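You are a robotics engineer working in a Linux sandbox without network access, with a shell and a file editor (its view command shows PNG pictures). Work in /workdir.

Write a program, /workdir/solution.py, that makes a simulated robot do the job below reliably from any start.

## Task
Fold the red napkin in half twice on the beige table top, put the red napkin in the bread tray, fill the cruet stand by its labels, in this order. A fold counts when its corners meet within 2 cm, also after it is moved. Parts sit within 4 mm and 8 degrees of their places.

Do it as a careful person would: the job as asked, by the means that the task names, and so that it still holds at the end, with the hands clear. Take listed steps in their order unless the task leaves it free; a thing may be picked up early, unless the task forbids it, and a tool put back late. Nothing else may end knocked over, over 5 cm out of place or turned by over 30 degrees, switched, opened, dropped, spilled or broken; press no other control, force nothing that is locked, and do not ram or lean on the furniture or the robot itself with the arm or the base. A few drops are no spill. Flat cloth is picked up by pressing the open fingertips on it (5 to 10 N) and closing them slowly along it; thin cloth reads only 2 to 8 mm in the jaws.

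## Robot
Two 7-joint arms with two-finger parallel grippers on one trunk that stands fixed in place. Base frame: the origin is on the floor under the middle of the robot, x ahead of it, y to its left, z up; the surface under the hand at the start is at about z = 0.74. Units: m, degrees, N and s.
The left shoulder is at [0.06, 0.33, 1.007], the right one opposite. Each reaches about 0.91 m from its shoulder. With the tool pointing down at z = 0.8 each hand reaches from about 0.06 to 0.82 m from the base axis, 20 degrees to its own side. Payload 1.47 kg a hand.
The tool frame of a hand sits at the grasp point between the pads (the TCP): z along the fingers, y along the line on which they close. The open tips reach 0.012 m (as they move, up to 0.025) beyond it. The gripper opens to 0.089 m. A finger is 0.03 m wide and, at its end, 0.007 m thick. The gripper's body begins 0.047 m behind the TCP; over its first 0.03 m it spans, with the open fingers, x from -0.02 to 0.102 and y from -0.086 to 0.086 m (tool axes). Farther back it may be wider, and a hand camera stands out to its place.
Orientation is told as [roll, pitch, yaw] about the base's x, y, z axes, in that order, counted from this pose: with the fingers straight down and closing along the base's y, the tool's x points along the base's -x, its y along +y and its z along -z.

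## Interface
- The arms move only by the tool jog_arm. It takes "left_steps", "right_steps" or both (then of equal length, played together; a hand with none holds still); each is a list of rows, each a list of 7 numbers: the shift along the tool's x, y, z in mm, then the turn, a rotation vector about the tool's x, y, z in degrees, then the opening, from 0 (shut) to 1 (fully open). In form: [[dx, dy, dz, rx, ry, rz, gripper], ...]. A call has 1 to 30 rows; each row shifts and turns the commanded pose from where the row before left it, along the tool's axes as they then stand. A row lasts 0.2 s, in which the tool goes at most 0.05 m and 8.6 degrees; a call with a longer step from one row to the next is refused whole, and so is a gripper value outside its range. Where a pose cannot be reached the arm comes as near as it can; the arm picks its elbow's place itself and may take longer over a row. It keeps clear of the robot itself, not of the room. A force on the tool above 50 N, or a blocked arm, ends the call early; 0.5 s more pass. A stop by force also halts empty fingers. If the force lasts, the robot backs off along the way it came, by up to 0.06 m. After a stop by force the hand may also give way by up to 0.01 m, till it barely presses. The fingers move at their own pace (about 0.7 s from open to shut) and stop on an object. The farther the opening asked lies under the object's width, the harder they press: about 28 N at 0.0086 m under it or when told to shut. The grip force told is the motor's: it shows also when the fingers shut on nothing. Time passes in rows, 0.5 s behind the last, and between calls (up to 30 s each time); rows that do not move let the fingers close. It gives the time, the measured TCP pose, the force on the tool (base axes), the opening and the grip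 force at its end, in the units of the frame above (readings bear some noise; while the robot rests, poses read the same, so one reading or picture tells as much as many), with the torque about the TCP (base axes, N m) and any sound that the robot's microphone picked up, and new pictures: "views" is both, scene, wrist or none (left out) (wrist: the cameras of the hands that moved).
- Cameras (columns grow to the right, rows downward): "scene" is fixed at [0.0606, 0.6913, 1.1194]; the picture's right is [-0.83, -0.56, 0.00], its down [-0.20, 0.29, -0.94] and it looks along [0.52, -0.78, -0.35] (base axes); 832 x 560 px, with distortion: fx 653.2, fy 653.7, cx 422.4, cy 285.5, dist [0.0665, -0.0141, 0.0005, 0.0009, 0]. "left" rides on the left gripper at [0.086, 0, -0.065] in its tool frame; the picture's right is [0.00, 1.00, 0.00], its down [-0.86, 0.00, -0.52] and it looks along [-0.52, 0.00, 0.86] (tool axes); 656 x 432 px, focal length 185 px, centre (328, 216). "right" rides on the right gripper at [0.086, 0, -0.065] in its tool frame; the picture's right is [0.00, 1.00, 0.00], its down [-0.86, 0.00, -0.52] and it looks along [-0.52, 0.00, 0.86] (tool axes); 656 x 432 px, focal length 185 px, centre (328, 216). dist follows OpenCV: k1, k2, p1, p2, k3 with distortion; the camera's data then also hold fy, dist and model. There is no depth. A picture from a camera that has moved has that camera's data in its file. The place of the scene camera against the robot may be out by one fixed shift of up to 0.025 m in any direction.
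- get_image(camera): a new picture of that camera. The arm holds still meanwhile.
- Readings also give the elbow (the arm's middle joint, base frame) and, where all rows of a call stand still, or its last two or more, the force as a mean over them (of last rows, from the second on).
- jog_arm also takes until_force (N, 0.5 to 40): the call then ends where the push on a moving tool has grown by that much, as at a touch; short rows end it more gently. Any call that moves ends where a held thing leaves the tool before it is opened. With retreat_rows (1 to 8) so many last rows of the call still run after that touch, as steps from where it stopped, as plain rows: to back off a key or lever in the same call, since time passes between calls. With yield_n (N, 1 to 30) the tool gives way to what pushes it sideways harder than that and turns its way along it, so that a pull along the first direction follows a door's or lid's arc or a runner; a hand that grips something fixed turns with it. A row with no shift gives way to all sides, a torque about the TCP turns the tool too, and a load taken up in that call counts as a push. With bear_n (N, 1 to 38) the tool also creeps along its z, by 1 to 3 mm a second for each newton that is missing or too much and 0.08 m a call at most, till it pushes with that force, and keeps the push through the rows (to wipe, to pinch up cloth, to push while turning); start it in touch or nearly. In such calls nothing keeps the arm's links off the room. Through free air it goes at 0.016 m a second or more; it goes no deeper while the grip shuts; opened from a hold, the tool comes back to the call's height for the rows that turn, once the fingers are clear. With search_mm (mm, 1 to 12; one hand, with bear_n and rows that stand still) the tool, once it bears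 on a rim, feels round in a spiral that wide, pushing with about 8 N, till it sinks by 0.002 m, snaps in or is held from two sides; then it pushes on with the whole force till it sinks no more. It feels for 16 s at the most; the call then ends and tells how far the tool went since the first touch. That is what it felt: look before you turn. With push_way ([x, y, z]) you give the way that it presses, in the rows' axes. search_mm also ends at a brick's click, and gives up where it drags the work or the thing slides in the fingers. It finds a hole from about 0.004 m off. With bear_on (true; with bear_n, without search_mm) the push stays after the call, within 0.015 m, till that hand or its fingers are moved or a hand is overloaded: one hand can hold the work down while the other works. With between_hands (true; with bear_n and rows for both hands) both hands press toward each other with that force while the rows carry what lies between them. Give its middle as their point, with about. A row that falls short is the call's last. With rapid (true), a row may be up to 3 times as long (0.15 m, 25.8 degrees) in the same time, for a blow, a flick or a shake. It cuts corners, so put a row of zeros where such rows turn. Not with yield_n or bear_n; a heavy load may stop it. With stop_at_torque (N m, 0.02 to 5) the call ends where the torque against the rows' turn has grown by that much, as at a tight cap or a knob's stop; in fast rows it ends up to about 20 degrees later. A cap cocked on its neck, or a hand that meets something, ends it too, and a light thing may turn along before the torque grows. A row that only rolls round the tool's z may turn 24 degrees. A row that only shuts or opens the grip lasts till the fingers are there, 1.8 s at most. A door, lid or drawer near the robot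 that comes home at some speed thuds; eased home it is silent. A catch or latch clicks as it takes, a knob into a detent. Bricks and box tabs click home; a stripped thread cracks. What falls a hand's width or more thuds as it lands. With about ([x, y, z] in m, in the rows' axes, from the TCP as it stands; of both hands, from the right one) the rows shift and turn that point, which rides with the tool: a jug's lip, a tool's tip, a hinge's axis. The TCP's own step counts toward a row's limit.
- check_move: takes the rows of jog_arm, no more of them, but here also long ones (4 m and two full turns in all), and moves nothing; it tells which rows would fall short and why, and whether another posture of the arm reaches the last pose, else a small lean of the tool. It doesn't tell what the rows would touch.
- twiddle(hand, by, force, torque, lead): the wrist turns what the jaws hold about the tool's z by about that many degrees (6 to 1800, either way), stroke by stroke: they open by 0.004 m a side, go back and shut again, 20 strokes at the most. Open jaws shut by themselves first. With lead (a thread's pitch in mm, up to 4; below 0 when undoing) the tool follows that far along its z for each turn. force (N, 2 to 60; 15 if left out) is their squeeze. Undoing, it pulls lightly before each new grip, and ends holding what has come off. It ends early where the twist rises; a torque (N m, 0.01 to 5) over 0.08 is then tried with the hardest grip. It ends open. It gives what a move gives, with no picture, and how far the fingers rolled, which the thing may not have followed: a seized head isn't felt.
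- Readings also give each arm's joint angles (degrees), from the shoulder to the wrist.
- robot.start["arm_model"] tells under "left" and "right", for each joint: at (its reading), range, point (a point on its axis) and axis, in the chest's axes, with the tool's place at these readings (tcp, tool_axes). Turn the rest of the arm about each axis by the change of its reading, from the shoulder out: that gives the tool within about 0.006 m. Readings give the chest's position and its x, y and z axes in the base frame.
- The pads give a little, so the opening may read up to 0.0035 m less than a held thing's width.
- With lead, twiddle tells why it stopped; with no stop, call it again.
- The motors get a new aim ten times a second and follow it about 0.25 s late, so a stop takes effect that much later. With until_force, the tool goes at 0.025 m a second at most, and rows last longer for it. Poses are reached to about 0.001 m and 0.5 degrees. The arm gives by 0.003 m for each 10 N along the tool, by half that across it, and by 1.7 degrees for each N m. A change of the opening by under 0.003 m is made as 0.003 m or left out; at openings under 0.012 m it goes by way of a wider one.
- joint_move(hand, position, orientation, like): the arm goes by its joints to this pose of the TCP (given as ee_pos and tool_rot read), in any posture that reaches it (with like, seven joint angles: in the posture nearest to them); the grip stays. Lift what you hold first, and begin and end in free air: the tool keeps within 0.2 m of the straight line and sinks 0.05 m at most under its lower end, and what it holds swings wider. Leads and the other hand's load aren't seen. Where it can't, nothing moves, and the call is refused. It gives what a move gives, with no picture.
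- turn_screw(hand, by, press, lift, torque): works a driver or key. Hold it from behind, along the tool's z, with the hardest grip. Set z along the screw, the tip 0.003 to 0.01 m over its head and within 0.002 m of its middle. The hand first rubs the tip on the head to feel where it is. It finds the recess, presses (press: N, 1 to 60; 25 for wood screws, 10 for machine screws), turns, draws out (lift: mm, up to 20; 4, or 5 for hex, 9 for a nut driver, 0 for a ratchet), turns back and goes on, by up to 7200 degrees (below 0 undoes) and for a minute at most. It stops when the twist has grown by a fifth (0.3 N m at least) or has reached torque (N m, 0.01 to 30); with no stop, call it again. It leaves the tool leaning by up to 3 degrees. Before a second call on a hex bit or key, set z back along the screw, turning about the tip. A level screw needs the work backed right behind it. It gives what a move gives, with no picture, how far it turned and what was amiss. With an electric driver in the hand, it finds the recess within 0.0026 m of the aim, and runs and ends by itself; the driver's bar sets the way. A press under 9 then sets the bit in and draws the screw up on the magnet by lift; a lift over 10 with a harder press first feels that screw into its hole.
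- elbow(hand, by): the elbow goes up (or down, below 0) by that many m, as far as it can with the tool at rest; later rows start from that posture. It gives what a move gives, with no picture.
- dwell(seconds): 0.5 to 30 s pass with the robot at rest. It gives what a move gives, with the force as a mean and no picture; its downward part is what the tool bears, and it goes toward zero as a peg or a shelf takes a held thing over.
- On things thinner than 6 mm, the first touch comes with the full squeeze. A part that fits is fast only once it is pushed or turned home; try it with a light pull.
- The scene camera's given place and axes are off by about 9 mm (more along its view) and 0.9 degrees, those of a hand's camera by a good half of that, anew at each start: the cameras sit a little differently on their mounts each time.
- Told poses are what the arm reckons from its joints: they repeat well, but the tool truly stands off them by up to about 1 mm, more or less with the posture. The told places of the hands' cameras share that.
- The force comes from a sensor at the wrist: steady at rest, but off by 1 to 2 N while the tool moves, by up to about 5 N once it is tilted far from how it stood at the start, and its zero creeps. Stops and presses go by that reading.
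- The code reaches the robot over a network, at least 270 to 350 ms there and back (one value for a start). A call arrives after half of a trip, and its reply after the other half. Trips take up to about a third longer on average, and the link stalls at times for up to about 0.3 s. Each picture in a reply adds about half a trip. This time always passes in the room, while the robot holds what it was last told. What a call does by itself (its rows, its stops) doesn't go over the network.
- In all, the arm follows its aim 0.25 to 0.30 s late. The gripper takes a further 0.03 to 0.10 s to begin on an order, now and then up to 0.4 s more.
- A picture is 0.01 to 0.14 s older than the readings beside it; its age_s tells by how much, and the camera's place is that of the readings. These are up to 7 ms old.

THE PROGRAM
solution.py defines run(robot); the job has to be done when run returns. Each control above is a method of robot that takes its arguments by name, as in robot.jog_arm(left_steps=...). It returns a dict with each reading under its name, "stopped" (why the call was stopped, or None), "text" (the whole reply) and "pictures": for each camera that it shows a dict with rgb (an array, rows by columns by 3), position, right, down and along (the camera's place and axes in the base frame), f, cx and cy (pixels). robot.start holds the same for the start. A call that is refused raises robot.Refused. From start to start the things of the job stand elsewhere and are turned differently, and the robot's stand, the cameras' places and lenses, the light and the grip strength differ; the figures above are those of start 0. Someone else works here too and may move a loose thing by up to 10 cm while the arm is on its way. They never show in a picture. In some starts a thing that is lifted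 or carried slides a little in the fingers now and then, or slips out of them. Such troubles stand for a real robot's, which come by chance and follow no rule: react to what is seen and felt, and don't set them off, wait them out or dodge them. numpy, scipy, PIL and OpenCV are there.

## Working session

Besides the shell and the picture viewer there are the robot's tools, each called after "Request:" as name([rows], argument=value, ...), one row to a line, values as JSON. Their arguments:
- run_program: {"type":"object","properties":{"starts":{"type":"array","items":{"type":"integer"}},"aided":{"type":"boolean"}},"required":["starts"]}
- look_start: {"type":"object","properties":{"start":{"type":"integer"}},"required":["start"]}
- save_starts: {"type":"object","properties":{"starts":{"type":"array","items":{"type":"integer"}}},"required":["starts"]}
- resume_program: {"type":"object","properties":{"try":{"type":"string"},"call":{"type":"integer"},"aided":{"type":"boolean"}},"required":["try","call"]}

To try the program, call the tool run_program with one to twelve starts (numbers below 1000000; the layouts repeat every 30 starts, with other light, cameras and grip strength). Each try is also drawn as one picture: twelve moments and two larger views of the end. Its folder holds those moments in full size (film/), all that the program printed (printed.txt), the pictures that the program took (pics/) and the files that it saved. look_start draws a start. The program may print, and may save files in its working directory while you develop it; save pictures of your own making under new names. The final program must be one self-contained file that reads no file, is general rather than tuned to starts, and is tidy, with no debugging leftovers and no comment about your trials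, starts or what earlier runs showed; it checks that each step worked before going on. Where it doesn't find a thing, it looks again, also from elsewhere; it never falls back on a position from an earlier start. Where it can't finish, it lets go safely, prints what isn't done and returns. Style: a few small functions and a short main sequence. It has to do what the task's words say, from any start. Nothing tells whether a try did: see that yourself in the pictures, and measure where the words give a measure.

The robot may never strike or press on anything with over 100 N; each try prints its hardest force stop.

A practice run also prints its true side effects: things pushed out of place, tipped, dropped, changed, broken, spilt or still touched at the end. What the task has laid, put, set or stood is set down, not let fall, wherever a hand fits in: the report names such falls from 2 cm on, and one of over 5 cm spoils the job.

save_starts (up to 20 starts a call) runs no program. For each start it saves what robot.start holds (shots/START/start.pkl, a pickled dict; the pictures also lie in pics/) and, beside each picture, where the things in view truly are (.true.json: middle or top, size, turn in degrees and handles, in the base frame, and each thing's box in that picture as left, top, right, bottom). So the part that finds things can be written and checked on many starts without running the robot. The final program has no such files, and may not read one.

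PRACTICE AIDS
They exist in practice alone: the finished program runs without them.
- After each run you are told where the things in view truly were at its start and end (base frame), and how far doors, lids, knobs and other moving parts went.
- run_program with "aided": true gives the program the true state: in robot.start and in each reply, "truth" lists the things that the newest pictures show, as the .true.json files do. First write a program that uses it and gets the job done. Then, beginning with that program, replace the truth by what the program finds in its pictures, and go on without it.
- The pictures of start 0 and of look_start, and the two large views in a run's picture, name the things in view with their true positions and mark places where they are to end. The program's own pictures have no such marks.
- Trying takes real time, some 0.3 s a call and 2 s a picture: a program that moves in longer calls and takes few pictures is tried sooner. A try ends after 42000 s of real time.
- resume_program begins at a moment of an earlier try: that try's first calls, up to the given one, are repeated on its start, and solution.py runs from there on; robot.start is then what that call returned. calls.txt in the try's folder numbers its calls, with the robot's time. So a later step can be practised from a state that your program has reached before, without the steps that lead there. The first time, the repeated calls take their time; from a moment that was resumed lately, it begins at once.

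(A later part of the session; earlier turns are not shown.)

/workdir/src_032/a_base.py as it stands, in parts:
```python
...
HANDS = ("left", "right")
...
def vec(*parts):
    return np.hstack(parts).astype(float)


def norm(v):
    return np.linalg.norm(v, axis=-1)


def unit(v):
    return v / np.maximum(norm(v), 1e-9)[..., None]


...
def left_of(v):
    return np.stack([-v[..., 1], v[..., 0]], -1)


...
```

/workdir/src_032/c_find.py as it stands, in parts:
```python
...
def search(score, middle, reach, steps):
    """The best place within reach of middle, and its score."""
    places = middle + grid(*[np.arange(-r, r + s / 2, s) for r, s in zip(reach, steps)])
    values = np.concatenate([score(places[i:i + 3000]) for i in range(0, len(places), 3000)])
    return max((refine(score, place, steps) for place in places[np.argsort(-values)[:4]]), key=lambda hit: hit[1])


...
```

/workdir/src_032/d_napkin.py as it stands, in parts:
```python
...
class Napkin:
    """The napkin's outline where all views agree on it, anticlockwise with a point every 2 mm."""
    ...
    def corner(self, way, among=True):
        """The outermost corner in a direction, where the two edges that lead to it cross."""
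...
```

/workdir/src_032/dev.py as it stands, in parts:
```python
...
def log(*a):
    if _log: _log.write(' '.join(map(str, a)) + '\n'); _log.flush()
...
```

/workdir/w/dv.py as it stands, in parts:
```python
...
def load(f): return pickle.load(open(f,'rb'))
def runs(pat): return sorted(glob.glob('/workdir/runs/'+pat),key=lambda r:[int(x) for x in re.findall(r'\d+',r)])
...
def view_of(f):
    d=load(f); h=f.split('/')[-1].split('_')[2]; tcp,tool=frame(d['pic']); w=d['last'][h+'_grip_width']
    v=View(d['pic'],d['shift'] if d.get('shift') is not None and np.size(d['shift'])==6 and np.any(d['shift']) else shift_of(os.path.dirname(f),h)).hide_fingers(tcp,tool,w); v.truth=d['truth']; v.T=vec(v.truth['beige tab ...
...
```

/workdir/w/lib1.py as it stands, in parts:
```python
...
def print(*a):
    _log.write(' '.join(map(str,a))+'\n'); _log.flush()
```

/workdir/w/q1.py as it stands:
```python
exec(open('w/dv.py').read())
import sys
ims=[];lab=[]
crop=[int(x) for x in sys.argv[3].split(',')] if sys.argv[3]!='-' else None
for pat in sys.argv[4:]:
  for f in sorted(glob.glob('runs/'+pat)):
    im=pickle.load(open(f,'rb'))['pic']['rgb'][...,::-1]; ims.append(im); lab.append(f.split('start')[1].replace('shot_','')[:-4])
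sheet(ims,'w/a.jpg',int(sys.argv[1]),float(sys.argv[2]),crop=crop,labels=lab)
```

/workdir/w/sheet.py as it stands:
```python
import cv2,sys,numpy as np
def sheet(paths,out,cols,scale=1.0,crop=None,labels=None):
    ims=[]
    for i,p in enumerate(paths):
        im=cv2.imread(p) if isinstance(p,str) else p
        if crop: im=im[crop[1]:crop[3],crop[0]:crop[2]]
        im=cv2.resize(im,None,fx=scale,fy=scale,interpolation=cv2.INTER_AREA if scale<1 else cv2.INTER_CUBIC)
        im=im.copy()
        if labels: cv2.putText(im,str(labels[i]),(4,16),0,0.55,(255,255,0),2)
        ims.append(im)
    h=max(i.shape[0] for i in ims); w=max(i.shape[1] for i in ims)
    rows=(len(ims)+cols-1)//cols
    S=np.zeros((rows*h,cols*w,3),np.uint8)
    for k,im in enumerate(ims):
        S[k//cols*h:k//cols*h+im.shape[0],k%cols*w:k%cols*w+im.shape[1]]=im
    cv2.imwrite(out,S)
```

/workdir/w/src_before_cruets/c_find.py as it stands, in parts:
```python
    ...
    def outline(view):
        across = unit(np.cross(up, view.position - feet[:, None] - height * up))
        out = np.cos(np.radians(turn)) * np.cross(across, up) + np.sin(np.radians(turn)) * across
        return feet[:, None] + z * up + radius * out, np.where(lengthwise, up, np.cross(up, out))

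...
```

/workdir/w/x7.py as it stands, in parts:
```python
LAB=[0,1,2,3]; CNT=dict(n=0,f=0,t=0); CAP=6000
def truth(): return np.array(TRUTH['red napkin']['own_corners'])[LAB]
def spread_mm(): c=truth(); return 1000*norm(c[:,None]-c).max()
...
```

```bash
cd /workdir; python3 w/q1.py 3 0.8 - '033_start728/shot_095*' '033_start728/shot_098*' '033_start728/shot_106*' '033_start728/shot_204*' '033_start728/shot_207*' '033_start728/shot_215*' '033_start729/shot_*right_laid.pkl' ; grep -A28 "^targets" runs/033_start728/log.txt | grep -E "NAP|overhang|targets" | cut -c1-200 | head -20
```

```text
targets [[0.607, 0.279], [0.317, 0.135]] span 0.324 [-0.009 -0.017]
  NAP half [[0.605, 0.278, 0.748], [0.676, 0.173, 0.814], [0.375, 0.03, 0.805], [0.316, 0.133, 0.741]] top 0.841 mm [135 143 323 333 343 369]
  overhang -0.0045 0.0145 [0.473 0.166] 26.42
  NAP lineup [[0.604, 0.274, 0.748], [0.622, 0.248, 0.749], [0.326, 0.092, 0.742], [0.306, 0.147, 0.741]] top 0.777 mm [ 32  59 324 332 332 335]
  overhang -0.001 0.004 [0.471 0.171] 23.02
  NAP lineup [[0.603, 0.273, 0.749], [0.623, 0.246, 0.742], [0.324, 0.096, 0.743], [0.304, 0.15, 0.741]] top 0.768 mm [ 34  58 323 330 333 335]
  NAP laid [[0.604, 0.271, 0.75], [0.622, 0.248, 0.741], [0.326, 0.102, 0.744], [0.309, 0.146, 0.741]] top 0.763 mm [ 31  47 321 325 329 330]
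  NAP unironed [[0.602, 0.277, 0.741], [0.607, 0.275, 0.742], [0.33, 0.093, 0.742], [0.307, 0.144, 0.741]] top 0.758 mm [  5  56 324 327 328 331]
  NAP  [[0.615, 0.282, 0.741], [0.615, 0.284, 0.744], [0.306, 0.176, 0.742], [0.295, 0.235, 0.741]] top 0.757 mm [  4  60 323 324 327 327]
  NAP hover [[0.615, 0.282, 0.741], [0.615, 0.284, 0.744], [0.306, 0.176, 0.742], [0.295, 0.235, 0.741]] top 0.757 mm [  4  60 323 324 327 327]
  NAP  [[0.615, 0.282, 0.741], [0.615, 0.284, 0.744], [0.306, 0.176, 0.742], [0.295, 0.235, 0.741]] top 0.757 mm [  4  60 323 324 327 327]
targets [[0.609, 0.284], [0.319, 0.157]] span 0.317 [-0.005  0.002]
  NAP half [[0.314, 0.153, 0.741], [0.611, 0.29, 0.741], [0.676, 0.174, 0.815], [0.37, 0.029, 0.814]] top 0.841 mm [152 154 327 339 363 370]
  overhang 0.004 0.008 [0.474 0.18 ] 23.73
  NAP lineup [[0.306, 0.163, 0.741], [0.609, 0.286, 0.741], [0.625, 0.254, 0.75], [0.317, 0.116, 0.748]] top 0.776 mm [ 37  49 327 332 338 338]
  overhang 0.0005 0.0035 [0.471 0.185] 23.01
  NAP lineup [[0.304, 0.165, 0.741], [0.609, 0.286, 0.741], [0.623, 0.257, 0.742], [0.317, 0.121, 0.741]] top 0.768 mm [ 32  46 328 332 335 335]
  NAP laid [[0.303, 0.155, 0.741], [0.606, 0.289, 0.745], [0.62, 0.261, 0.742], [0.32, 0.112, 0.741]] top 0.765 mm [ 31  46 331 334 335 336]
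  NAP unironed [[0.302, 0.155, 0.741], [0.599, 0.3, 0.741], [0.606, 0.289, 0.749], [0.323, 0.11, 0.741]] top 0.758 mm [ 15  50 331 332 335 335]
  NAP  [[0.282, 0.245, 0.741], [0.608, 0.304, 0.741], [0.605, 0.297, 0.754], [0.292, 0.195, 0.742]] top 0.758 mm [ 15  51 327 329 331 334]
```

View /workdir/w/a.jpg

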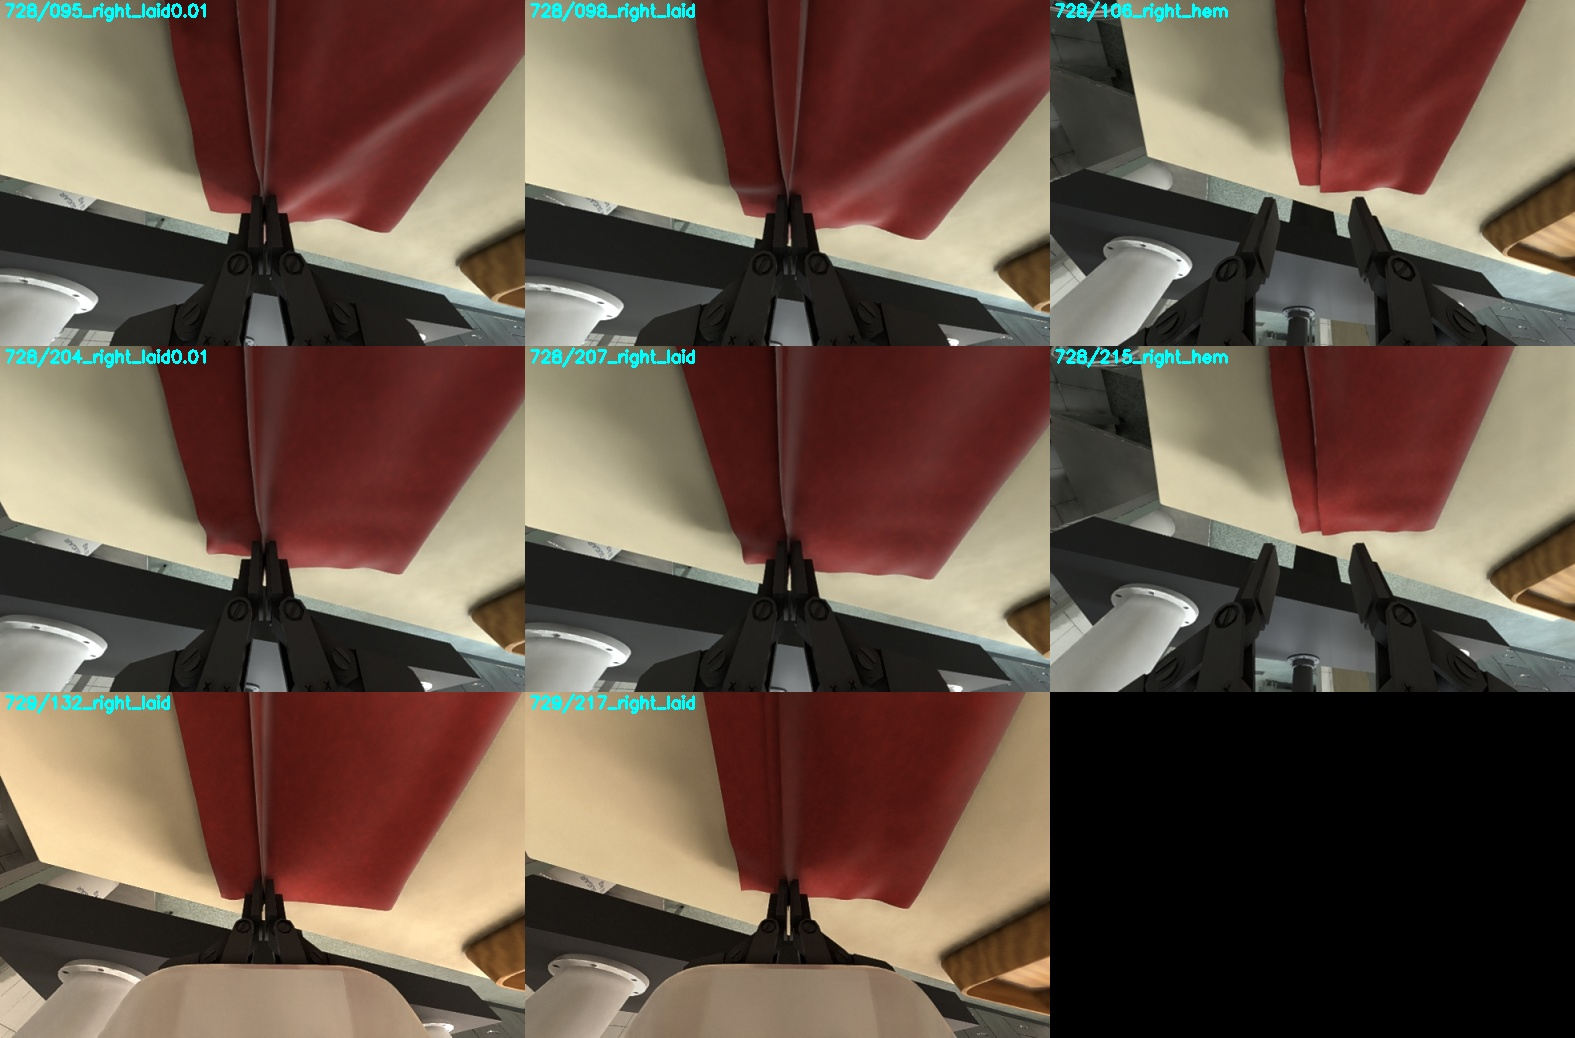

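```bash
cd /workdir; cat w/g9.py; python3 w/h1.py '033*7[34][1379]' x | grep -v -E "nudge|hem G" | sed -n '/start739/,$p' | cut -c1-170; for r in runs/032*; do grep -E "DEPTH|pinched left" $r/log.txt | grep -A1 DEPTH | sed -E 's/.*DEPTH/D/; s/.* w / w /' | tr '\n' ' '; echo ${r: -3}; done
```

```text
# true labels from the 'half' state; axes (along/open, hem outward); offsets relative to fB
import sys,glob,re,numpy as np,ast
np.set_printoptions(precision=0,suppress=True,linewidth=200)
TAGS=sys.argv[1].split(',')
def U(v): return v/np.linalg.norm(v)
for r in sorted(sum((glob.glob('runs/'+p) for p in sys.argv[2:]),[])):
    L=open(r+'/log.txt').read().split('\n'); out=[]; on=False; T=None; tray=False
    for l in L:
        if l.startswith('ROUND F1'): on=True; new=True; tray=False
        elif l.startswith('ROUND'): on=False
        m=re.match(r'  NAP (\w*) ?(\[\[.*\]\])',l)
        if m:
            c=np.array(ast.literal_eval(m.group(2)))*1000; d=np.linalg.norm(c[:,None]-c,axis=2); tag=m.group(1)
            if tag=='half': T=sorted(np.argsort(c[:,2])[2:],key=lambda i:c[i,0]); B=sorted(np.argsort(c[:,2])[:2],key=lambda i:c[i,0]); hw=(c[B]-c[T]).mean(0)
        if not on or T is None: continue
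        if l.startswith('tray'):
            tr=[float(x) for x in re.findall(r'-?[\d.]+',l)[:3]]; tray=True
            a=np.array([-np.sin(np.radians(tr[2])),np.cos(np.radians(tr[2])),0]); ax=np.array([a,hs*np.array((-a[1],a[0],0))])
        if not m: continue
        if new:
            new=False; a=U((c[B[1]]-c[B[0]])*(1,1,0)); n=np.array((-a[1],a[0],0)); hs=np.sign(n@hw); ax=np.array([a,hs*n])
            out.append(f'\n{r[5:8]}/{r[-3:]} {"L" if hs>0 else "R"} F1 nT-nB{(ax@(c[T[0]]-c[B[0]]))*(-1,1)} fT-fB{ax@(c[T[1]]-c[B[1]])}'); seen=set()
        elif d.max()<200:
            tag=('T' if tray else '')+tag
            if tag in TAGS and tag not in seen:
                seen.add(tag); out.append(f'| {tag}({d.max():.0f}) '+''.join(str((c[i]-c[B[1]])@ax.T) for i in (T[1],B[0],T[0])))
    print(re.sub(r'\[ +','[',re.sub(r'(\d)\. +',r'\1 ',' '.join(out))).replace('.]',']'),end='')
033_start739 
  R0:0.22 R1:0.40 R2:0.47   #48 t122.6 STOP stopped in row 10 (left hand): the held thing left the tool; the command R3:0.24 R4:0.74 R5:0.71 R6:0.76 R7:0.99 R7s:1.00 R8:1
033_start743 
  R0:0.20 R1:0.41 R2:0.63 R3:0.63   #69 t178.3 STOP stopped in row 14 (left hand): the held thing left the tool; the command R4:0.27 R5:0.76 R6:0.92 R6s:0.95 R7:0.98 R7s:
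    F2(38) [4 -4][2 34][-9 27]  
    slid(37) [2 -3][1 34][-10 27]  
    gripped(36) [1 -2][2 34][-9 28] ('along', 0.04, 0.006) 0.0029 
    over(40) [-8 5][2 39][-10 33]  
    laid(32) [-6 7][3 31][0 27] stroke True 
    tray(33) [-5 7][2 33][-1 29]  
    grippedT(31) [-7 6][-2 30][-5 27] ('along', 0.04, 0.011) 0.0029 
    hang(113) [-8 17][-78 -26][-92 -22]  
    laidout(59) [-9 22][12 -24][-24 -35]  
    out(59) [-7 22][10 -24][-27 -33]  
    gripped(62) [-1 36][3 -22][-34 -16] ('along', 0.04, 0.011) 0.0029 
    over(62) [-28 27][12 -16][-21 -34]  
    laid(84) [-17 23][25 -51][17 -39] stroke True 
    tray(86) [-18 27][23 -49][15 -37]  
033_start747 
  R0:0.16 R1:0.48 R2:1.01 
    F2(31) [-1 -13][-3 9][-18 14]  
    slid(25) [-4 -7][0 9][-15 15]  
    gripped(23) [-11 -7][2 9][-14 15] ('along', 0.04, 0.006) 0.0016 
    over(27) [-25 -8][-4 7][-20 11]  
    laid(31) [-30 3][0 5][-15 7] stroke True 
    tray(30) [-29 4][0 5][-15 8]  
    grippedT(19) [-19 0][0 5][-17 6] ('along', 0.04, 0.011) 0.002 
    hang(174) [162 4][-4 43][128 47]  
    laidout(102) [94 5][6 42][101 13]  
    out(105) [97 3][7 43][104 12]  
  R0:0.17 R1:0.27 R2:0.19 R3:0.28 R4:0.29 <run_path>.Failed: wall cap
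D 0.012  w 0.0028 D 0.024  w 0.0103 690
691
D 0.012  w 0.0027 D 0.024  w 0.004 692
D 0.02  w 0.0024 D 0.006  w 0.0027 693
D 0.02  w 0.0102 695
D 0.02  w 0.0024 D 0.006  w 0.0024 698
701
D 0.012  w 0.0023 D 0.024  w 0.0023 703
D 0.02  w 0.0045 705
D 0.02  w 0.0028 D 0.006  w 0.0032 706
712
D 0.02  w 0.0065 713
```

```bash
cd /workdir; python3 w/g9.py inspect,Tslid,Tover,Tlaid,Tinspect '032*' | grep Tover | sed -E 's/F1.*\| inspect/inspect/' | cut -c1-230; echo; python3 w/q1.py 4 0.6 - '032_start69[05]/shot_*left_pinched*' '032_start7[01][35]/shot_*left_pinched*' ; ls runs/032_start695 | tail -22 | tr '\n' ' '
```

```text
032/690 R inspect(30) [-1 -12][-13 -5][-26 3] | Tslid(26) [-10 -11][-18 -1][-22 8] | Tover(56) [-55 -9][-16 -5][-4 14] | Tlaid(66) [-55 -11][-5 4][6 14] | Tinspect(66) [-55 -11][-5 4][6 14]
032/692 R inspect(37) [10 6][-9 -5][-25 5] | Tslid(49) [-16 8][-19 -5][-45 18] | Tover(17) [-11 -9][-10 -9][-13 0] | Tlaid(35) [-13 -7][-2 3][20 1] | Tinspect(34) [-13 -6][-2 3][20 1]
032/693 L inspect(38) [-12 -1][-33 -19][-24 -6] | Tslid(29) [-26 8][-6 -13][-18 -0] | Tover(33) [-30 -3][2 -12][-11 -7] | Tlaid(34) [-32 2][-0 -9][-1 -8] | Tinspect(33) [-31 2][-0 -9][-1 -8]
032/695 L inspect(26) [-14 6][-8 -10][-24 -7] | Tover(26) [-26 2][-3 -8][-20 -5] | Tlaid(29) [-29 7][-2 -4][-19 1] | Tinspect(29) [-29 7][-2 -4][-19 1]
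032/698 L inspect(40) [-4 1][9 -20][2 -38] | Tslid(39) [-5 4][6 -21][-4 -35] | Tover(45) [-4 3][34 -20][20 -34] | Tlaid(48) [-7 2][34 -16][23 -35] | Tinspect(48) [-6 3][34 -16][23 -35]
032/703 R inspect(34) [-6 -9][-11 -5][-34 2] | Tslid(33) [-16 -6][-12 -2][-31 10] | Tover(79) [-78 8][-2 13][-18 24] | Tlaid(77) [-74 -1][2 3][-3 14] | Tinspect(75) [-71 1][2 2][-3 13]
032/705 L inspect(18) [6 -1][1 5][-12 -2] | Tover(29) [-28 6][-0 6][-11 -2] | Tlaid(31) [-26 15][1 8][-1 2] | Tinspect(32) [-27 15][1 8][-2 2]
032/706 R inspect(45) [7 14][-31 -7][-17 -12] | Tslid(37) [2 15][-33 4][-22 -5] | Tover(40) [-1 15][8 8][-29 -8] | Tlaid(34) [-3 16][17 3][-16 -4] | Tinspect(34) [-3 16][17 3][-16 -4]
032/713 L inspect(19) [7 11][-4 -0][-9 11] | Tover(29) [-13 10][-19 -0][-27 10] | Tlaid(19) [-15 11][-16 2][-12 11] | Tinspect(20) [-15 10][-17 3][-13 11]

shot_147_left_layA.pkl shot_149_scene_hang.pkl shot_151_left_layC.pkl shot_157_left_inspect.pkl shot_163_left_slid.pkl shot_167_left_pinched.pkl shot_169_scene_over.pkl shot_171_left_laid.pkl shot_175_left_inspect.pkl shot_181_scene_hang.pkl shot_188_left_look0.pkl shot_189_right_look0.pkl shot_196_scene_hang.pkl shot_201_left_look1.pkl shot_202_right_look1.pkl shot_209_scene_hang.pkl shot_214_left_look2.pkl shot_215_right_look2.pkl shot_222_scene_hang.pkl shot_227_left_look3.pkl shot_228_right_look3.pkl solution.py 
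```

View /workdir/w/a.jpg

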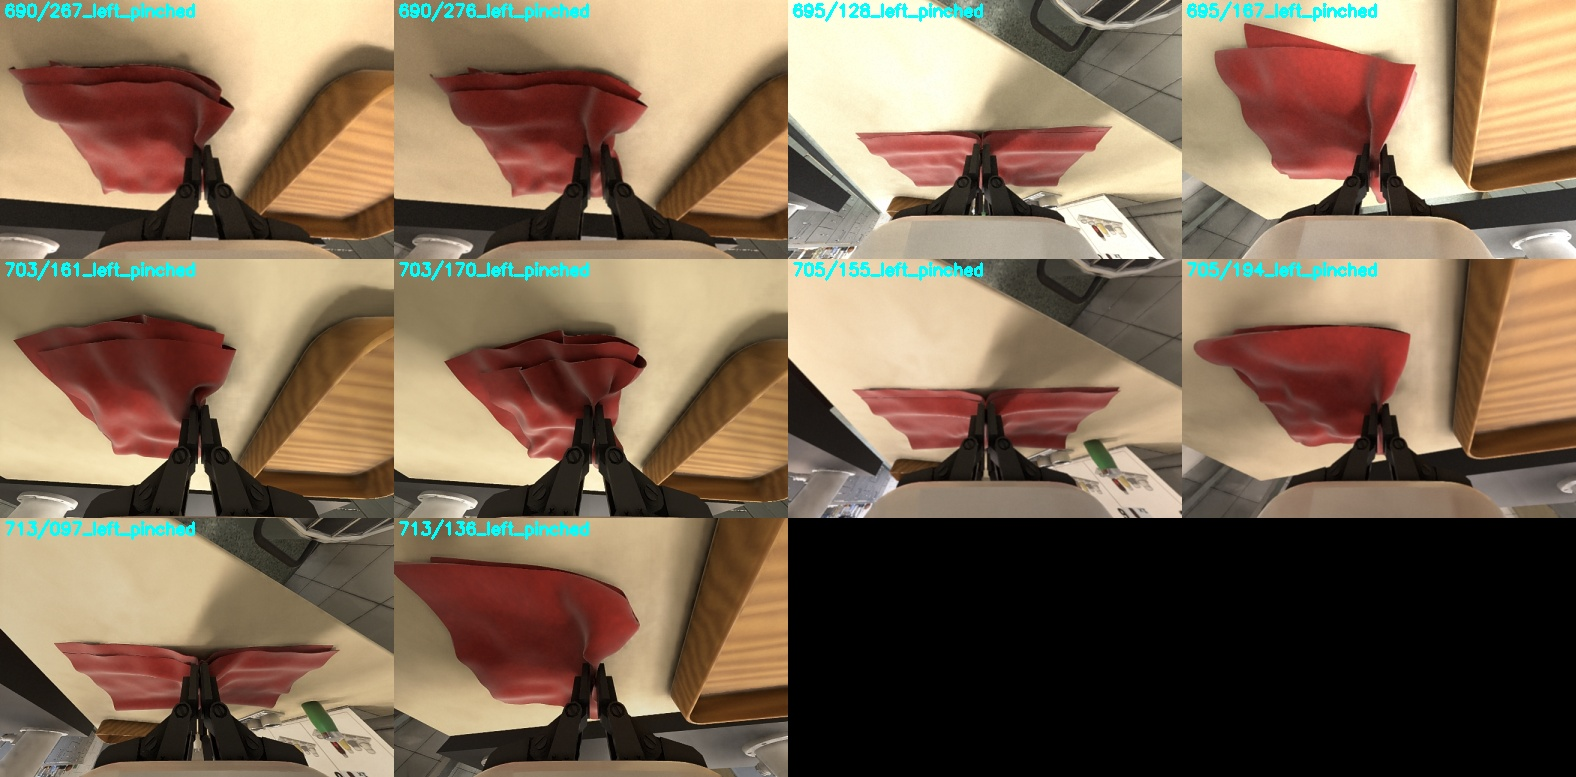

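```bash
cd /workdir; cat > w/h2.py <<'E'
import sys,glob,re,numpy as np,ast
np.set_printoptions(precision=0,suppress=True,linewidth=200)
def U(v): return v/np.linalg.norm(v)
def f(a): return re.sub(r'\[ +','[',re.sub(r'(\d)\. *',r'\1 ',str(a))).replace(' ]',']')
for r in sorted(sum((glob.glob('runs/'+p) for p in sys.argv[1:]),[])):
    out=[]; T=None; P={}; W={}; on=False
    for l in open(r+'/log.txt'):
        m=re.match(r'#\d+ t[\d.]+ wall\d+ (\S+) (left|right) \[(.*?)\].* w ([\d.-]+)',l)
        if m: P[m.group(2)]=np.array(m.group(3).split(),float)[:3]*1000; W[m.group(2)]=float(m.group(4))*1000
        if l.startswith('MID'):
            on=True; pl=ast.literal_eval(l[l.index('{'):]); P={h:np.array(p[:3])*1000 for h,p in pl.items()}; hs=1 if 'MID left' in l else -1
            ax=U((P['left']-P['right'])*(1,1,0))*hs; a=np.array((ax[1],-ax[0],0))*hs; mid=(P['left']+P['right'])/2
            if T is not None: out.append(f'\n{r[5:8]}/{r[-3:]} {"L" if hs>0 else "R"} pre'+f(np.array([-(c[B[0]]-mid)@a-(c[B[1]]-mid)@a,(c[B[0]]-c[B[1]])@ax])))
        if l.startswith('ROUND') and not l.startswith('ROUND F') or l.startswith('tray'): on=False
        m=re.match(r'  NAP (\w*) ?(\[\[.*\]\])',l)
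        if not m: continue
        c=np.array(ast.literal_eval(m.group(2)))*1000; tag=m.group(1)
        if tag=='half': T=sorted(np.argsort(c[:,2])[2:],key=lambda i:c[i,0]); B=sorted(np.argsort(c[:,2])[:2],key=lambda i:c[i,0])
        if not on or T is None: continue
        ax=U((P['left']-P['right'])*(1,1,0))*hs; a=np.array((ax[1],-ax[0],0))*hs; mid=(P['left']+P['right'])/2
        if tag in('pinched','mid'): out.append(tag[:3]+f(np.array([-(c[B[0]]-mid)@a-(c[B[1]]-mid)@a,(c[B[0]]-c[B[1]])@ax]))+(f' w{W["left"]:.1f},{W["right"]:.1f}' if tag=='pinched' else ''))
        if tag=='hang' and ' hang' not in ' '.join(out[-3:]) and out[-1].startswith('mid'): d=c[B[0]]-c[B[1]]; out.append('hang'+f(np.array([-d[2],d@ax,d@a])))
        if tag.startswith('lay'): d=c[B[0]]-c[B[1]]; out.append(tag[3:]+f(np.array([d@a,d@ax])))
    print(' '.join(out),end='')
E
python3 w/h2.py '031*' '032*' '033*'
```

```text
031/661 L pre[0 1] pin[-2 -3] w2.8,3.1 mid[-1 -7] hang[-2 -6 -3] [-5 -6]
031/664 L pre[14 -5] pin[5 2] w3.2,3.2 mid[3 5] hang[4 6 -18] [0 5]
031/666 L pre[10 -7] pin[18 -18] w10.1,2.7 mid[18 -19] hang[-0 4 -18] [-23 -40]
031/668 L pre[3 1] pin[5 -4] w2.7,2.7 mid[8 -6] hang[-2 21 -1] [-10 5]
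031/669 L pre[8 3] pin[-0 5] w2.8,2.0 mid[2 -1] hang[-3 12 -22] [-6 6]
031/673 R pre[2 3] pin[27 -29] w2.7,2.4 mid[23 -28] hang[27 -27 -23] [20 -29]
031/680 R pre[9 2] pin[13 -5] w2.1,2.3 mid[22 -9] hang[27 -15 -14] [21 -19]
031/682 L pre[9 3] pin[-2 15] w10.0,2.0 mid[2 19] hang[-3 -19 -37] [-65 -3]
031/683 R pre[-1 7] pin[0 6] w2.9,7.0 mid[-1 8] hang[-0 6 -10] [-48 9]
031/687 L pre[17 -3] pin[15 5] w2.9,2.3 mid[13 7] hang[16 9 -10] [4 10]
032/690 R pre[-2 12] pin[-3 4] w2.8,3.2 mid[-6 4] hang[-2 -5 -4] D[-6 -3] C[-7 -15] E[7 -13] A[8 -7] B[-13 -4]
032/692 R pre[-8 18] pin[-15 23] w7.5,2.0 mid[-15 32] hang[5 2 -102] A[-130 39] D[-107 -1] C[-141 51] E[-123 -11] B[-139 57] 
032/692 R pre[-8 12] pin[-7 5] w2.7,2.5 mid[-7 4] hang[-3 6 -11] E[-14 9] B[-31 -5] D[-4 1] A[-16 -16] C[-9 -5]
032/693 L pre[11 -9] pin[9 -8] w10.0,2.7 
032/693 L pre[12 -9] pin[6 -8] w2.7,2.7 mid[4 -6] hang[3 -5 -25] A[3 -13] D[-6 -7] C[-33 -22] E[-8 -12] B[-31 -19]
032/695 L pre[11 -5] pin[7 -9] w2.9,1.9 mid[5 -7] hang[2 -9 -10] E[-9 5] B[-10 -12] D[-6 -1] A[-2 -9] C[-9 -9]
032/698 L pre[21 -10] pin[30 -24] w2.4,2.0 mid[36 -27] hang[29 -10 -1] D[-31 -10] C[16 -16] E[-22 10] A[26 -18] B[11 -20]
032/701 R pre[-24 8] pin[-28 16] w1.9,2.4 mid[-22 15] hang[-6 11 -29] E[-45 10] B[-38 -0] D[-3 3] A[-6 2] C[-43 1]
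032/703 R pre[-10 12] pin[-7 10] w2.3,2.3 mid[-5 8] hang[4 -2 -8] E[-9 -4] B[1 -5] D[-11 1] A[4 -4] C[-11 -5]
032/705 L pre[11 -10] pin[4 -4] w2.9,2.9 mid[1 -1] hang[-2 5 -12] A[-5 6] D[-6 10] C[-2 9] E[-5 19] B[1 4]
032/706 R pre[2 18] pin[9 2] w2.0,2.8 mid[7 3] hang[3 5 -39] A[0 1] D[-8 15] C[-42 -5] E[-34 13] B[-30 -3]
032/713 L pre[13 -3] pin[6 1] w2.1,2.5 mid[3 4] hang[1 -2 -4] D[-5 7] C[10 -7] E[3 10] A[-4 -2] B[-4 -0]
033/722 R pre[6 13] pin[-5 34] w3.2,3.2 mid[-4 35] hang[-4 34 -9] A[-7 30]
033/723 L pre[9 -11] pin[8 -13] w2.9,2.9 mid[3 -7] hang[-2 -8 -34] A[-2 -10]
033/725 L pre[11 -10] pin[8 -10] w10.0,3.2
033/727 L pre[16 -11] pin[24 -12] w1.9,1.9 mid[28 -9] hang[20 -15 -33] A[6 -13]
033/728 L pre[17 -9] pin[22 -1] w3.5,2.7 mid[22 4] hang[25 2 -12] A[0 2]
033/731 R pre[-24 8] pin[-15 8] w2.9,10.1 
033/731 R pre[-19 5] pin[-17 6] w2.9,10.1 
033/731 L pre[15 -6] pin[16 -3] w10.1,2.9 
033/731 L pre[20 -9] pin[19 -3] w10.1,2.9
033/733 R pre[4 12] pin[-1 26] w3.2,9.9 
033/733 R pre[4 13] pin[4 18] w2.9,9.9
033/735 L pre[8 0] pin[20 -17] w2.4,2.4 mid[20 -14] hang[23 -25 -6] A[17 -25]
033/743 R pre[8 13] pin[-2 40] w3.2,2.5 mid[4 38] hang[8 33 -45] A[1 35]
033/747 R pre[-1 14] pin[4 10] w2.8,3.2 mid[3 11] hang[-1 10 -1] A[-1 8]
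```

```bash
cd /workdir; cat w/dv.py | head -40; cat > w/h3.py <<'E'
exec(open('w/dv.py').read())
import sys,re
def f(a): return re.sub(r'\[ +','[',re.sub(r'(\d)\. *',r'\1 ',str(np.round(a)))).replace(' ]',']')
for r in sorted(sum((glob.glob('runs/'+p) for p in sys.argv[1:]),[])):
    fs=sorted(glob.glob(r+'/shot_*')); out=[]
    for fn in fs:
        tag=fn.split('_',4)[-1][:-4] if 0 else re.search(r'shot_\d+_(\w+?)_(.*)\.pkl',fn).groups()
        if tag not in (('right','half'),('right','laid0.02'),('right','laid0.01'),('right','laid'),('left','unironed'),('left','lookF1')): continue
        s=pickle.load(open(fn,'rb')); c=np.array(s['truth']['red napkin']['own_corners'])*1000; L=s['last']; P={h:np.array(L[h+'_ee_pos'])*1000 for h in HANDS}
        if tag[1]=='half':
            o=np.argsort(c[:,2]); T,B=(sorted(p,key=lambda i:c[i,0]) for p in (o[2:],o[:2])); a=unit((P['left']-P['right'])*(1,1,0)); w=np.array((-a[1],a[0],0)); sg=np.sign(w@(c[B].mean(0)-c[T].mean(0))); w*=sg; on=True
            out.append(f'\n{r[5:8]}/{r[-3:]} {"L" if sg>0 else "R"} rot{f(L["right_tool_rot"][:2])} w{L["right_grip_width"]*1000:.1f},{L["left_grip_width"]*1000:.1f}')
        elif not out or not on: continue
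        if tag[1] in('half','laid0.02','laid0.01','laid'):
            out.append(f([(c[T[0]]-P['right'])@w,(c[T[0]]-P['right'])[2]+24,-(c[T[0]]-P['right'])@a][:3 if tag[1]=='half' else 2])+(f([(c[T[1]]-P['left'])@w,(c[T[1]]-P['left'])[2]+24,(c[T[1]]-P['left'])@a]) if tag[1]=='half' else ''))
        else:
            out.append(tag[1][:2]+f([-(c[T[0]]-c[B[0]])@a,(c[T[0]]-c[B[0]])@w])+f([(c[T[1]]-c[B[1]])@a,(c[T[1]]-c[B[1]])@w])); on=tag[1]!='lookF1'
    print(' '.join(out),end='')
E
python3 w/h3.py '031*' '032*' '033*' | cut -c1-170
```

```text
import sys,glob,pickle,re,time;sys.path.insert(0,'/workdir/w')
import os
SRC=[f for f in sorted(glob.glob('/workdir/src/[a-h]_*.py'))]
exec(''.join(open(f).read() for f in SRC))
from sheet import sheet
np.set_printoptions(precision=3,suppress=True,linewidth=200)
NM=dict(salt='salt cellar',pepper='pepper pot',oil='oil cruet',vinegar='vinegar cruet',herbs='herb shaker')
C0=np.array([.086,0,-.065]); _a=np.radians(31.1); A0=np.array([[0,1,0],[-np.cos(_a),0,-np.sin(_a)],[-np.sin(_a),0,np.cos(_a)]]).T
def load(f): return pickle.load(open(f,'rb'))
def runs(pat): return sorted(glob.glob('/workdir/runs/'+pat),key=lambda r:[int(x) for x in re.findall(r'\d+',r)])
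def frame(pic):
    v=View(pic); tool=v.axes@A0.T; return v.position-tool@C0,tool
def shift_of(run,h):
    f=f'{run}/mount_{h}.npy'
    if not os.path.exists(f):
        pics=[d['pic'] for d in map(load,sorted(glob.glob(f'{run}/shot_*_{h}_*.pkl'))[:12]) if d['last'][h+'_grip_width']>.088][:6]
        np.save(f,calibrate(pics,*frame(pics[-1])))
    return np.load(f)
def view_of(f):
    d=load(f); h=f.split('/')[-1].split('_')[2]; tcp,tool=frame(d['pic']); w=d['last'][h+'_grip_width']
    v=View(d['pic'],d['shift'] if d.get('shift') is not None and np.size(d['shift'])==6 and np.any(d['shift']) else shift_of(os.path.dirname(f),h)).hide_fingers(tcp,tool,w); v.truth=d['truth']; v.T=vec(v.truth['beige table top']['top'][:2]); 'survey' in f and v.balance(v.T); v.last=d['last']; v.hand=h; v.tcp=tcp; v.tool=tool; v.name=f.split('start')[-1].replace('/shot','')[:-4]; return v
def views(run,pat): return [view_of(f) for f in sorted(glob.glob(f'{run}/shot_{pat}.pkl'))]
def plane(v,o,u,w,nu,nw):
    """image with rows along w, cols along u"""
    P=o+np.arange(nw)[:,None,None]*vec(w)+np.arange(nu)[None,:,None]*vec(u); return v.sample(v.rgb,P)[...,::-1].clip(0,255).astype(np.uint8).copy()
def log(*a):
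    if os.environ.get('V'): print(*a)

031/661 L rot[-0 -0] w1.9,2.5 [7 -13 15][2 -16 18] [8 -13] [8 -10] [12 -6] lo[5 -47][-6 -5]
031/664 L rot[0 0] w2.0,2.7 [7 -13 16][-0 -2 27] [8 -14] [12 -9] [14 -6] un[0 -10][-1 -38] lo[1 -9][-1 -18]
031/666 L rot[-0 -0] w2.1,2.1 [-0 -2 9][6 -11 21] [2 -2] [1 -1] [1 -2] lo[-6 -39][2 -8]
031/668 L rot[0 0] w2.0,2.0 [7 -14 15][0 -1 19] [8 -13] [9 -12] [14 -6] un[5 -23][2 -8] lo[7 -21][-1 -3]
031/669 L rot[-0 -0] w2.0,2.0 [5 -13 14][7 -14 14] [6 -13] [8 -11] [13 -6] un[3 -20][1 -7] lo[5 -19][0 -4]
031/673 R rot[-0 0] w2.4,2.4 [5 -14 16][6 -14 19] [4 -14] [8 -13] [13 -5] lo[9 -13][-0 -9]
031/680 R rot[0 0] w2.1,2.3 [6 -13 21][3 -2 9] [7 -14] [10 -10] [14 -6] un[3 -12][-14 -19] lo[3 -10][-12 -20]
031/682 L rot[0 -0] w2.4,2.0 [8 -14 10][8 -10 16] [7 -14] [10 -10] [14 -6] un[-2 -16][4 -8] lo[1 -13][3 -4]
031/683 R rot[0 -0] w1.9,1.9 [6 -14 17][9 -13 12] [5 -14] [10 -12] [14 -6] lo[8 -19][-6 -3]
031/687 L rot[0 0] w2.0,2.0 [5 -2 5][8 -11 25] [5 -2] [6 -3] [10 -2] un[-3 -15][9 -13] lo[-2 -14][7 -11]
032/690 L rot[-0 0] w2.1,2.1 [6 -14 12][6 -7 11] [6 -14] [8 -12] [13 -6] un[5 -11][-14 -7] lo[3 -7][-16 -5] 
032/690 R rot[-0 -0] w2.1,2.3 [12 -11 18][0 -6 7] [10 -12] [14 -5] [14 -2] un[3 -13][-13 -28] lo[1 -10][-15 -26]
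032/692 R rot[-0 0] w2.0,2.5 [7 -12 22][8 -12 11] [7 -12] [8 -11] [11 -6] un[12 -13][-6 -5] lo[10 -11][-5 -3] 
032/692 R rot[0 0] w2.0,2.5 [8 -13 24][9 -12 12] [7 -13] [10 -11] [13 -6] un[17 -17][-2 -8] lo[17 -17][-2 -6]
032/693 L rot[0 0] w2.0,2.0 [4 -13 16][6 -14 20] [5 -12] [4 -13] [7 -7] un[4 -15][-1 -9] lo[3 -9][-1 -7]
032/695 L rot[0 -0] w2.6,1.9 [3 -15 11][6 -14 20] [5 -15] [6 -12] [12 -6] un[5 -15][1 -12] lo[5 -13][2 -10]
032/698 L rot[-0 -0] w2.0,2.0 [7 -14 12][9 -11 18] [9 -13] [9 -12] [13 -5] un[0 -20][4 -13] lo[-1 -17][3 -9]
032/701 L rot[0 0] w2.4,2.4 [1 -1 2][0 -2 24] 
032/701 L rot[0 -0] w2.4,2.4 [1 -2 2][0 -3 22] 
032/701 R rot[-0 0] w1.9,2.4 [6 -12 18][8 -12 12] [6 -12] [7 -12] [12 -6] un[25 -4][-4 -12] lo[25 -2][-5 -9]
032/703 R rot[0 0] w2.0,2.0 [7 -11 23][9 -12 12] [8 -10] [9 -10] [10 -7] un[16 -15][-1 -13] lo[14 -11][-2 -11]
032/705 L rot[-0 -0] w1.9,1.9 [7 -12 18][11 -7 20] [8 -12] [10 -11] [13 -5] un[5 -12][4 -23] lo[5 -12][2 -22] 
032/705 L rot[0 -0] w2.6,1.9 [7 -14 17][10 -11 18] [7 -14] [9 -12] [13 -4] un[4 -16][1 -6] lo[4 -15][-2 -1]
032/706 R rot[-0 -1] w2.0,2.0 [10 -10 20][11 -11 11] [10 -13] [12 -12] [11 -6] un[4 -17][-1 -4] lo[3 -14][-4 4]
032/712 L rot[-0 0] w2.5,2.5 [6 -16 13][1 -13 14] [7 -14] [10 -12] [13 -7] un[4 -17][4 -11] lo[4 -15][4 -5] 
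032/712 R rot[-0 0] w2.5,1.9 [1 -14 15][7 -14 14] [-0 -14] [-2 -12] [-7 -6] un[-8 -59][-7 -6] lo[-9 -60][-8 -2]
032/713 L rot[-0 -0] w2.1,2.1 [7 -12 9][9 -11 22] [5 -13] [7 -11] [11 -5] un[4 -15][7 -6] lo[0 -12][5 -3]
033/722 R rot[-0 -0] w2.0,2.4 [10 -12 26][8 -13 23] [9 -12] [12 -10] [16 -4] un[1 -9][-1 -6] lo[1 -10][-0 -1]
033/723 L rot[-0 0] w2.3,2.3 [9 -12 16][6 -14 20] [9 -13] [9 -12] [13 -6] un[9 -10][-4 -7] lo[8 -7][-4 -6]
033/725 L rot[0 -0] w2.3,2.3 [6 -15 13][6 -10 17] [6 -14] [8 -12] [14 -6] un[6 -16][-0 -5] lo[5 -12][-3 -1] 
033/725 L rot[0 -0] w2.3,2.3 [6 -14 12][4 -14 20] [6 -14] [4 -12] [10 -7] un[6 -12][-7 -51] lo[1 -9][7 -20]
033/727 L rot[0 -0] w2.4,2.9 [7 -13 17][16 -20 5] 
033/727 L rot[0 -0] w2.4,2.4 [7 -13 17][14 -22 7] 
033/727 L rot[0 -0] w1.9,1.9 [-2 -17 15][4 -15 23] [-4 -16] [-12 -7] [-13 -3] un[-1 -55][-6 -7] lo[15 -47][-7 1]
033/728 L rot[0 -0] w1.9,1.9 [3 -22 18][6 -14 23] [-2 -21] [-11 -11] [-10 -3] un[1 -56][4 -4] lo[15 -58][1 2] 
033/728 L rot[0 -0] w1.9,2.4 [4 -14 18][6 -13 19] [5 -15] [2 -13] [-11 -6] un[0 -50][2 -13] lo[12 -50][-6 -5]
033/729 L rot[0 -0] w1.9,2.4 [1 -16 10][3 -13 16] [1 -16] [-8 -12] [-13 -4] un[-1 -56][-3 -4] lo[17 -53][-4 5] 
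033/729 L rot[0 -0] w1.9,1.9 [-2 -21 7][-6 -21 13] [-2 -21] [-1 -10] [1 -6] un[4 -36][-0 -33] lo[3 -30][2 -29]
033/731 R rot[-0 -0] w2.0,2.0 [8 -13 18][9 -12 21] [7 -13] [8 -12] [12 -6] un[28 -5][-4 -18] lo[25 3][1 -13] 
033/731 L rot[0 -0] w2.0,2.0 [10 -10 13][1 -12 19] [11 -11] [14 -8] [14 -5] un[2 -10][6 -9] lo[1 -7][3 -5]
033/733 R rot[-0 -0] w2.4,2.4 [5 -14 18][5 -13 11] [5 -16] [6 -12] [14 -6] un[9 -12][-2 -6] lo[9 -12][-3 -1]
033/735 L rot[0 -0] w2.4,2.0 [6 -14 13][6 -13 21] [6 -15] [9 -12] [12 -6] un[7 -10][-2 -9] lo[7 -8][-2 -7]
033/743 R rot[-0 -0] w2.5,2.2 [1 -16 11][7 -13 28] [2 -14] [4 -13] [12 -6] un[2 -15][7 -6] lo[1 -12][6 -3]
033/747 R rot[0 0] w2.0,2.4 [7 -10 19][9 -13 15] [8 -11] [10 -9] [13 -4] un[4 -12][1 -17] lo[3 -8][1 -9]
```

```bash
cd /workdir; cat w/sheet.py | head -20; cat > w/h4.py <<'E'
exec(open('w/dv.py').read())
def f(a): return re.sub(r'\[ +','[',re.sub(r'(\d)\. *',r'\1 ',str(np.round(a)))).replace(' ]',']')
D=[]
for r in runs('031*')+runs('032*')+runs('033*'):
    for fn in sorted(glob.glob(r+'/shot_*')):
        if fn.endswith('right_half.pkl'):
            c=np.array(load(fn)['truth']['red napkin']['own_corners']); o=np.argsort(c[:,2]); T,B=(sorted(p,key=lambda i:c[i,0]) for p in (o[2:],o[:2])); LAB=[T[1],B[1],B[0],T[0]]; hs=np.sign((c[B].mean(0)-c[T].mean(0))[1])
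        if re.search('_(close|inspect|mid.pkl|pinched)',fn):
            D.append((fn,LAB,hs))
pickle.dump(D,open('w/close.pkl','wb')); print(len(D))
E
python3 w/h4.py; cat > w/h5.py <<'E'
exec(open('w/dv.py').read())
def f(a): return re.sub(r'\[ +','[',re.sub(r'(\d)\. *',r'\1 ',str(np.round(a)))).replace(' ]',']')
E=[]
for fn,LAB,hs in load('w/close.pkl'):
    if not fn.endswith(('left' if hs>0 else 'right')+'_mid.pkl'): continue
    v=view_of(fn); c=np.array(v.truth['red napkin']['own_corners'])[LAB]; P={h:vec(v.last[h+'_ee_pos'][:2]) for h in HANDS}
    hem=unit(P['left']-P['right'])*hs; a=-left_of(hem)*hs; mid=(P['left']+P['right'])/2
    n=Napkin([v],mid)
    def m(near,far): return vec(-(near+far-2*mid)@a,(near-far)@hem)*1000
    t=m(c[2,:2],c[1,:2]); got=m(*[n.corner(hem+0.5*e*a,(n.outline-mid)@a*e>.08) for e in (-1,1)])
    g2=m(*[n.outline[(n.outline@(hem+1.0*e*a)).argmax()] for e in (-1,1)])
    print(v.name,'true',f(t),'got',f(got-t),f(g2-t),'z',f(c[1:3,2]*1000-740),'T-B',f((c[0]-c[1])[:2]@np.array([a,hem]).T*1000),f((c[3]-c[2])[:2]@np.array([-a,hem]).T*1000)); E.append(np.r_[got-t,g2-t])
print(np.median(E,0),np.std(E,0))
E
python3 w/h5.py
```

```text
import cv2,sys,numpy as np
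def sheet(paths,out,cols,scale=1.0,crop=None,labels=None):
    ims=[]
    for i,p in enumerate(paths):
        im=cv2.imread(p) if isinstance(p,str) else p
        if crop: im=im[crop[1]:crop[3],crop[0]:crop[2]]
        im=cv2.resize(im,None,fx=scale,fy=scale,interpolation=cv2.INTER_AREA if scale<1 else cv2.INTER_CUBIC)
        im=im.copy()
        if labels: cv2.putText(im,str(labels[i]),(4,16),0,0.55,(255,255,0),2)
        ims.append(im)
    h=max(i.shape[0] for i in ims); w=max(i.shape[1] for i in ims)
    rows=(len(ims)+cols-1)//cols
    S=np.zeros((rows*h,cols*w,3),np.uint8)
    for k,im in enumerate(ims):
        S[k//cols*h:k//cols*h+im.shape[0],k%cols*w:k%cols*w+im.shape[1]]=im
    cv2.imwrite(out,S)
224
661_109_left_mid true [-1 -6] got [279 18] [157 17] z [1 1] T-B [-15 -2] [6 -47]
664_103_left_mid true [3 5] got [-146 -40] [-169 -13] z [8 1] T-B [-2 -32] [-2 -9]
666_107_left_mid true [18 -20] got [-2 -5] [1 -0] z [3 5] T-B [3 -6] [-16 -35]
668_110_left_mid true [8 -7] got [-132 -37] [-136 -26] z [1 5] T-B [-1 -3] [5 -22]
669_118_left_mid true [1 1] got [-4 -2] [0 -1] z [1 1] T-B [2 -4] [1 -19]
673_181_right_mid true [23 -28] got [275 204] [145 37] z [4 7] T-B [-2 -9] [6 -13]
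680_125_right_mid true [22 -9] got [2 -2] [1 -3] z [1 1] T-B [-5 -20] [6 -15]
682_148_left_mid true [3 18] got [1 -2] [4 -2] z [1 5] T-B [-1 -1] [2 -17]
683_113_right_mid true [-0 7] got [267 134] [162 -1] z [5 4] T-B [-11 1] [6 -20]
687_104_left_mid true [13 7] got [254 -7] [141 8] z [1 8] T-B [7 -9] [-15 -9]
690_231_right_mid true [-4 3] got [-8 -2] [-2 -2] z [1 1] T-B [-17 -26] [1 -9]
692_114_right_mid true [-16 32] got [4 3] [1 0] z [2 1] T-B [-12 0] [4 -5]
692_217_right_mid true [-7 4] got [-1 1] [1 2] z [2 1] T-B [-9 -3] [12 -14]
693_122_left_mid true [4 -6] got [277 19] [145 25] z [1 1] T-B [-11 -2] [0 -9]
695_130_left_mid true [4 -7] got [1 0] [0 -1] z [1 1] T-B [-7 -4] [2 -7]
698_139_left_mid true [36 -28] got [-2 -1] [-1 0] z [1 1] T-B [2 -7] [-7 -14]
701_115_right_mid true [-23 17] got [335 130] [141 19] z [5 1] T-B [-13 -10] [18 4]
703_125_right_mid true [-6 7] got [290 145] [163 -10] z [1 1] T-B [-10 -6] [11 -6]
705_157_left_mid true [1 -0] got [-6 0] [-5 2] z [1 1] T-B [-1 -1] [-0 -13]
706_226_right_mid true [8 2] got [-14 -1] [-7 -0] z [10 4] T-B [-5 4] [3 -16]
713_099_left_mid true [3 4] got [264 -2] [155 10] z [1 1] T-B [6 -2] [1 -12]
722_106_right_mid true [-6 36] got [307 141] [159 -17] z [1 3] T-B [-1 -2] [1 -10]
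723_115_left_mid true [4 -7] got [3 -7] [5 -11] z [1 6] T-B [-17 -4] [6 -8]
727_177_left_mid true [27 -7] got [300 180] [139 50] z [9 4] T-B [-10 -2] [-5 -53]
728_235_left_mid true [21 4] got [274 10] [156 -5] z [1 1] T-B [-9 -3] [-10 -51]
735_190_left_mid true [20 -15] got [274 27] [143 26] z [1 1] T-B [-6 -11] [4 -6]
743_176_right_mid true [3 38] got [302 134] [169 -18] z [8 1] T-B [6 -3] [-1 -10]
747_115_right_mid true [3 12] got [287 161] [147 -0] z [2 1] T-B [-1 -14] [1 -10]
[128.923   0.659  72.451  -0.177] [157.566  72.491  94.923  16.274]
```

```bash
cd /workdir; python3 w/q1.py 4 0.6 - '033_start72[23]/shot_*_mid.pkl' '033_start7[34][53]/shot_*_mid.pkl' '032_start69[35]/shot_*_mid.pkl'
```

```text
(no output)
```

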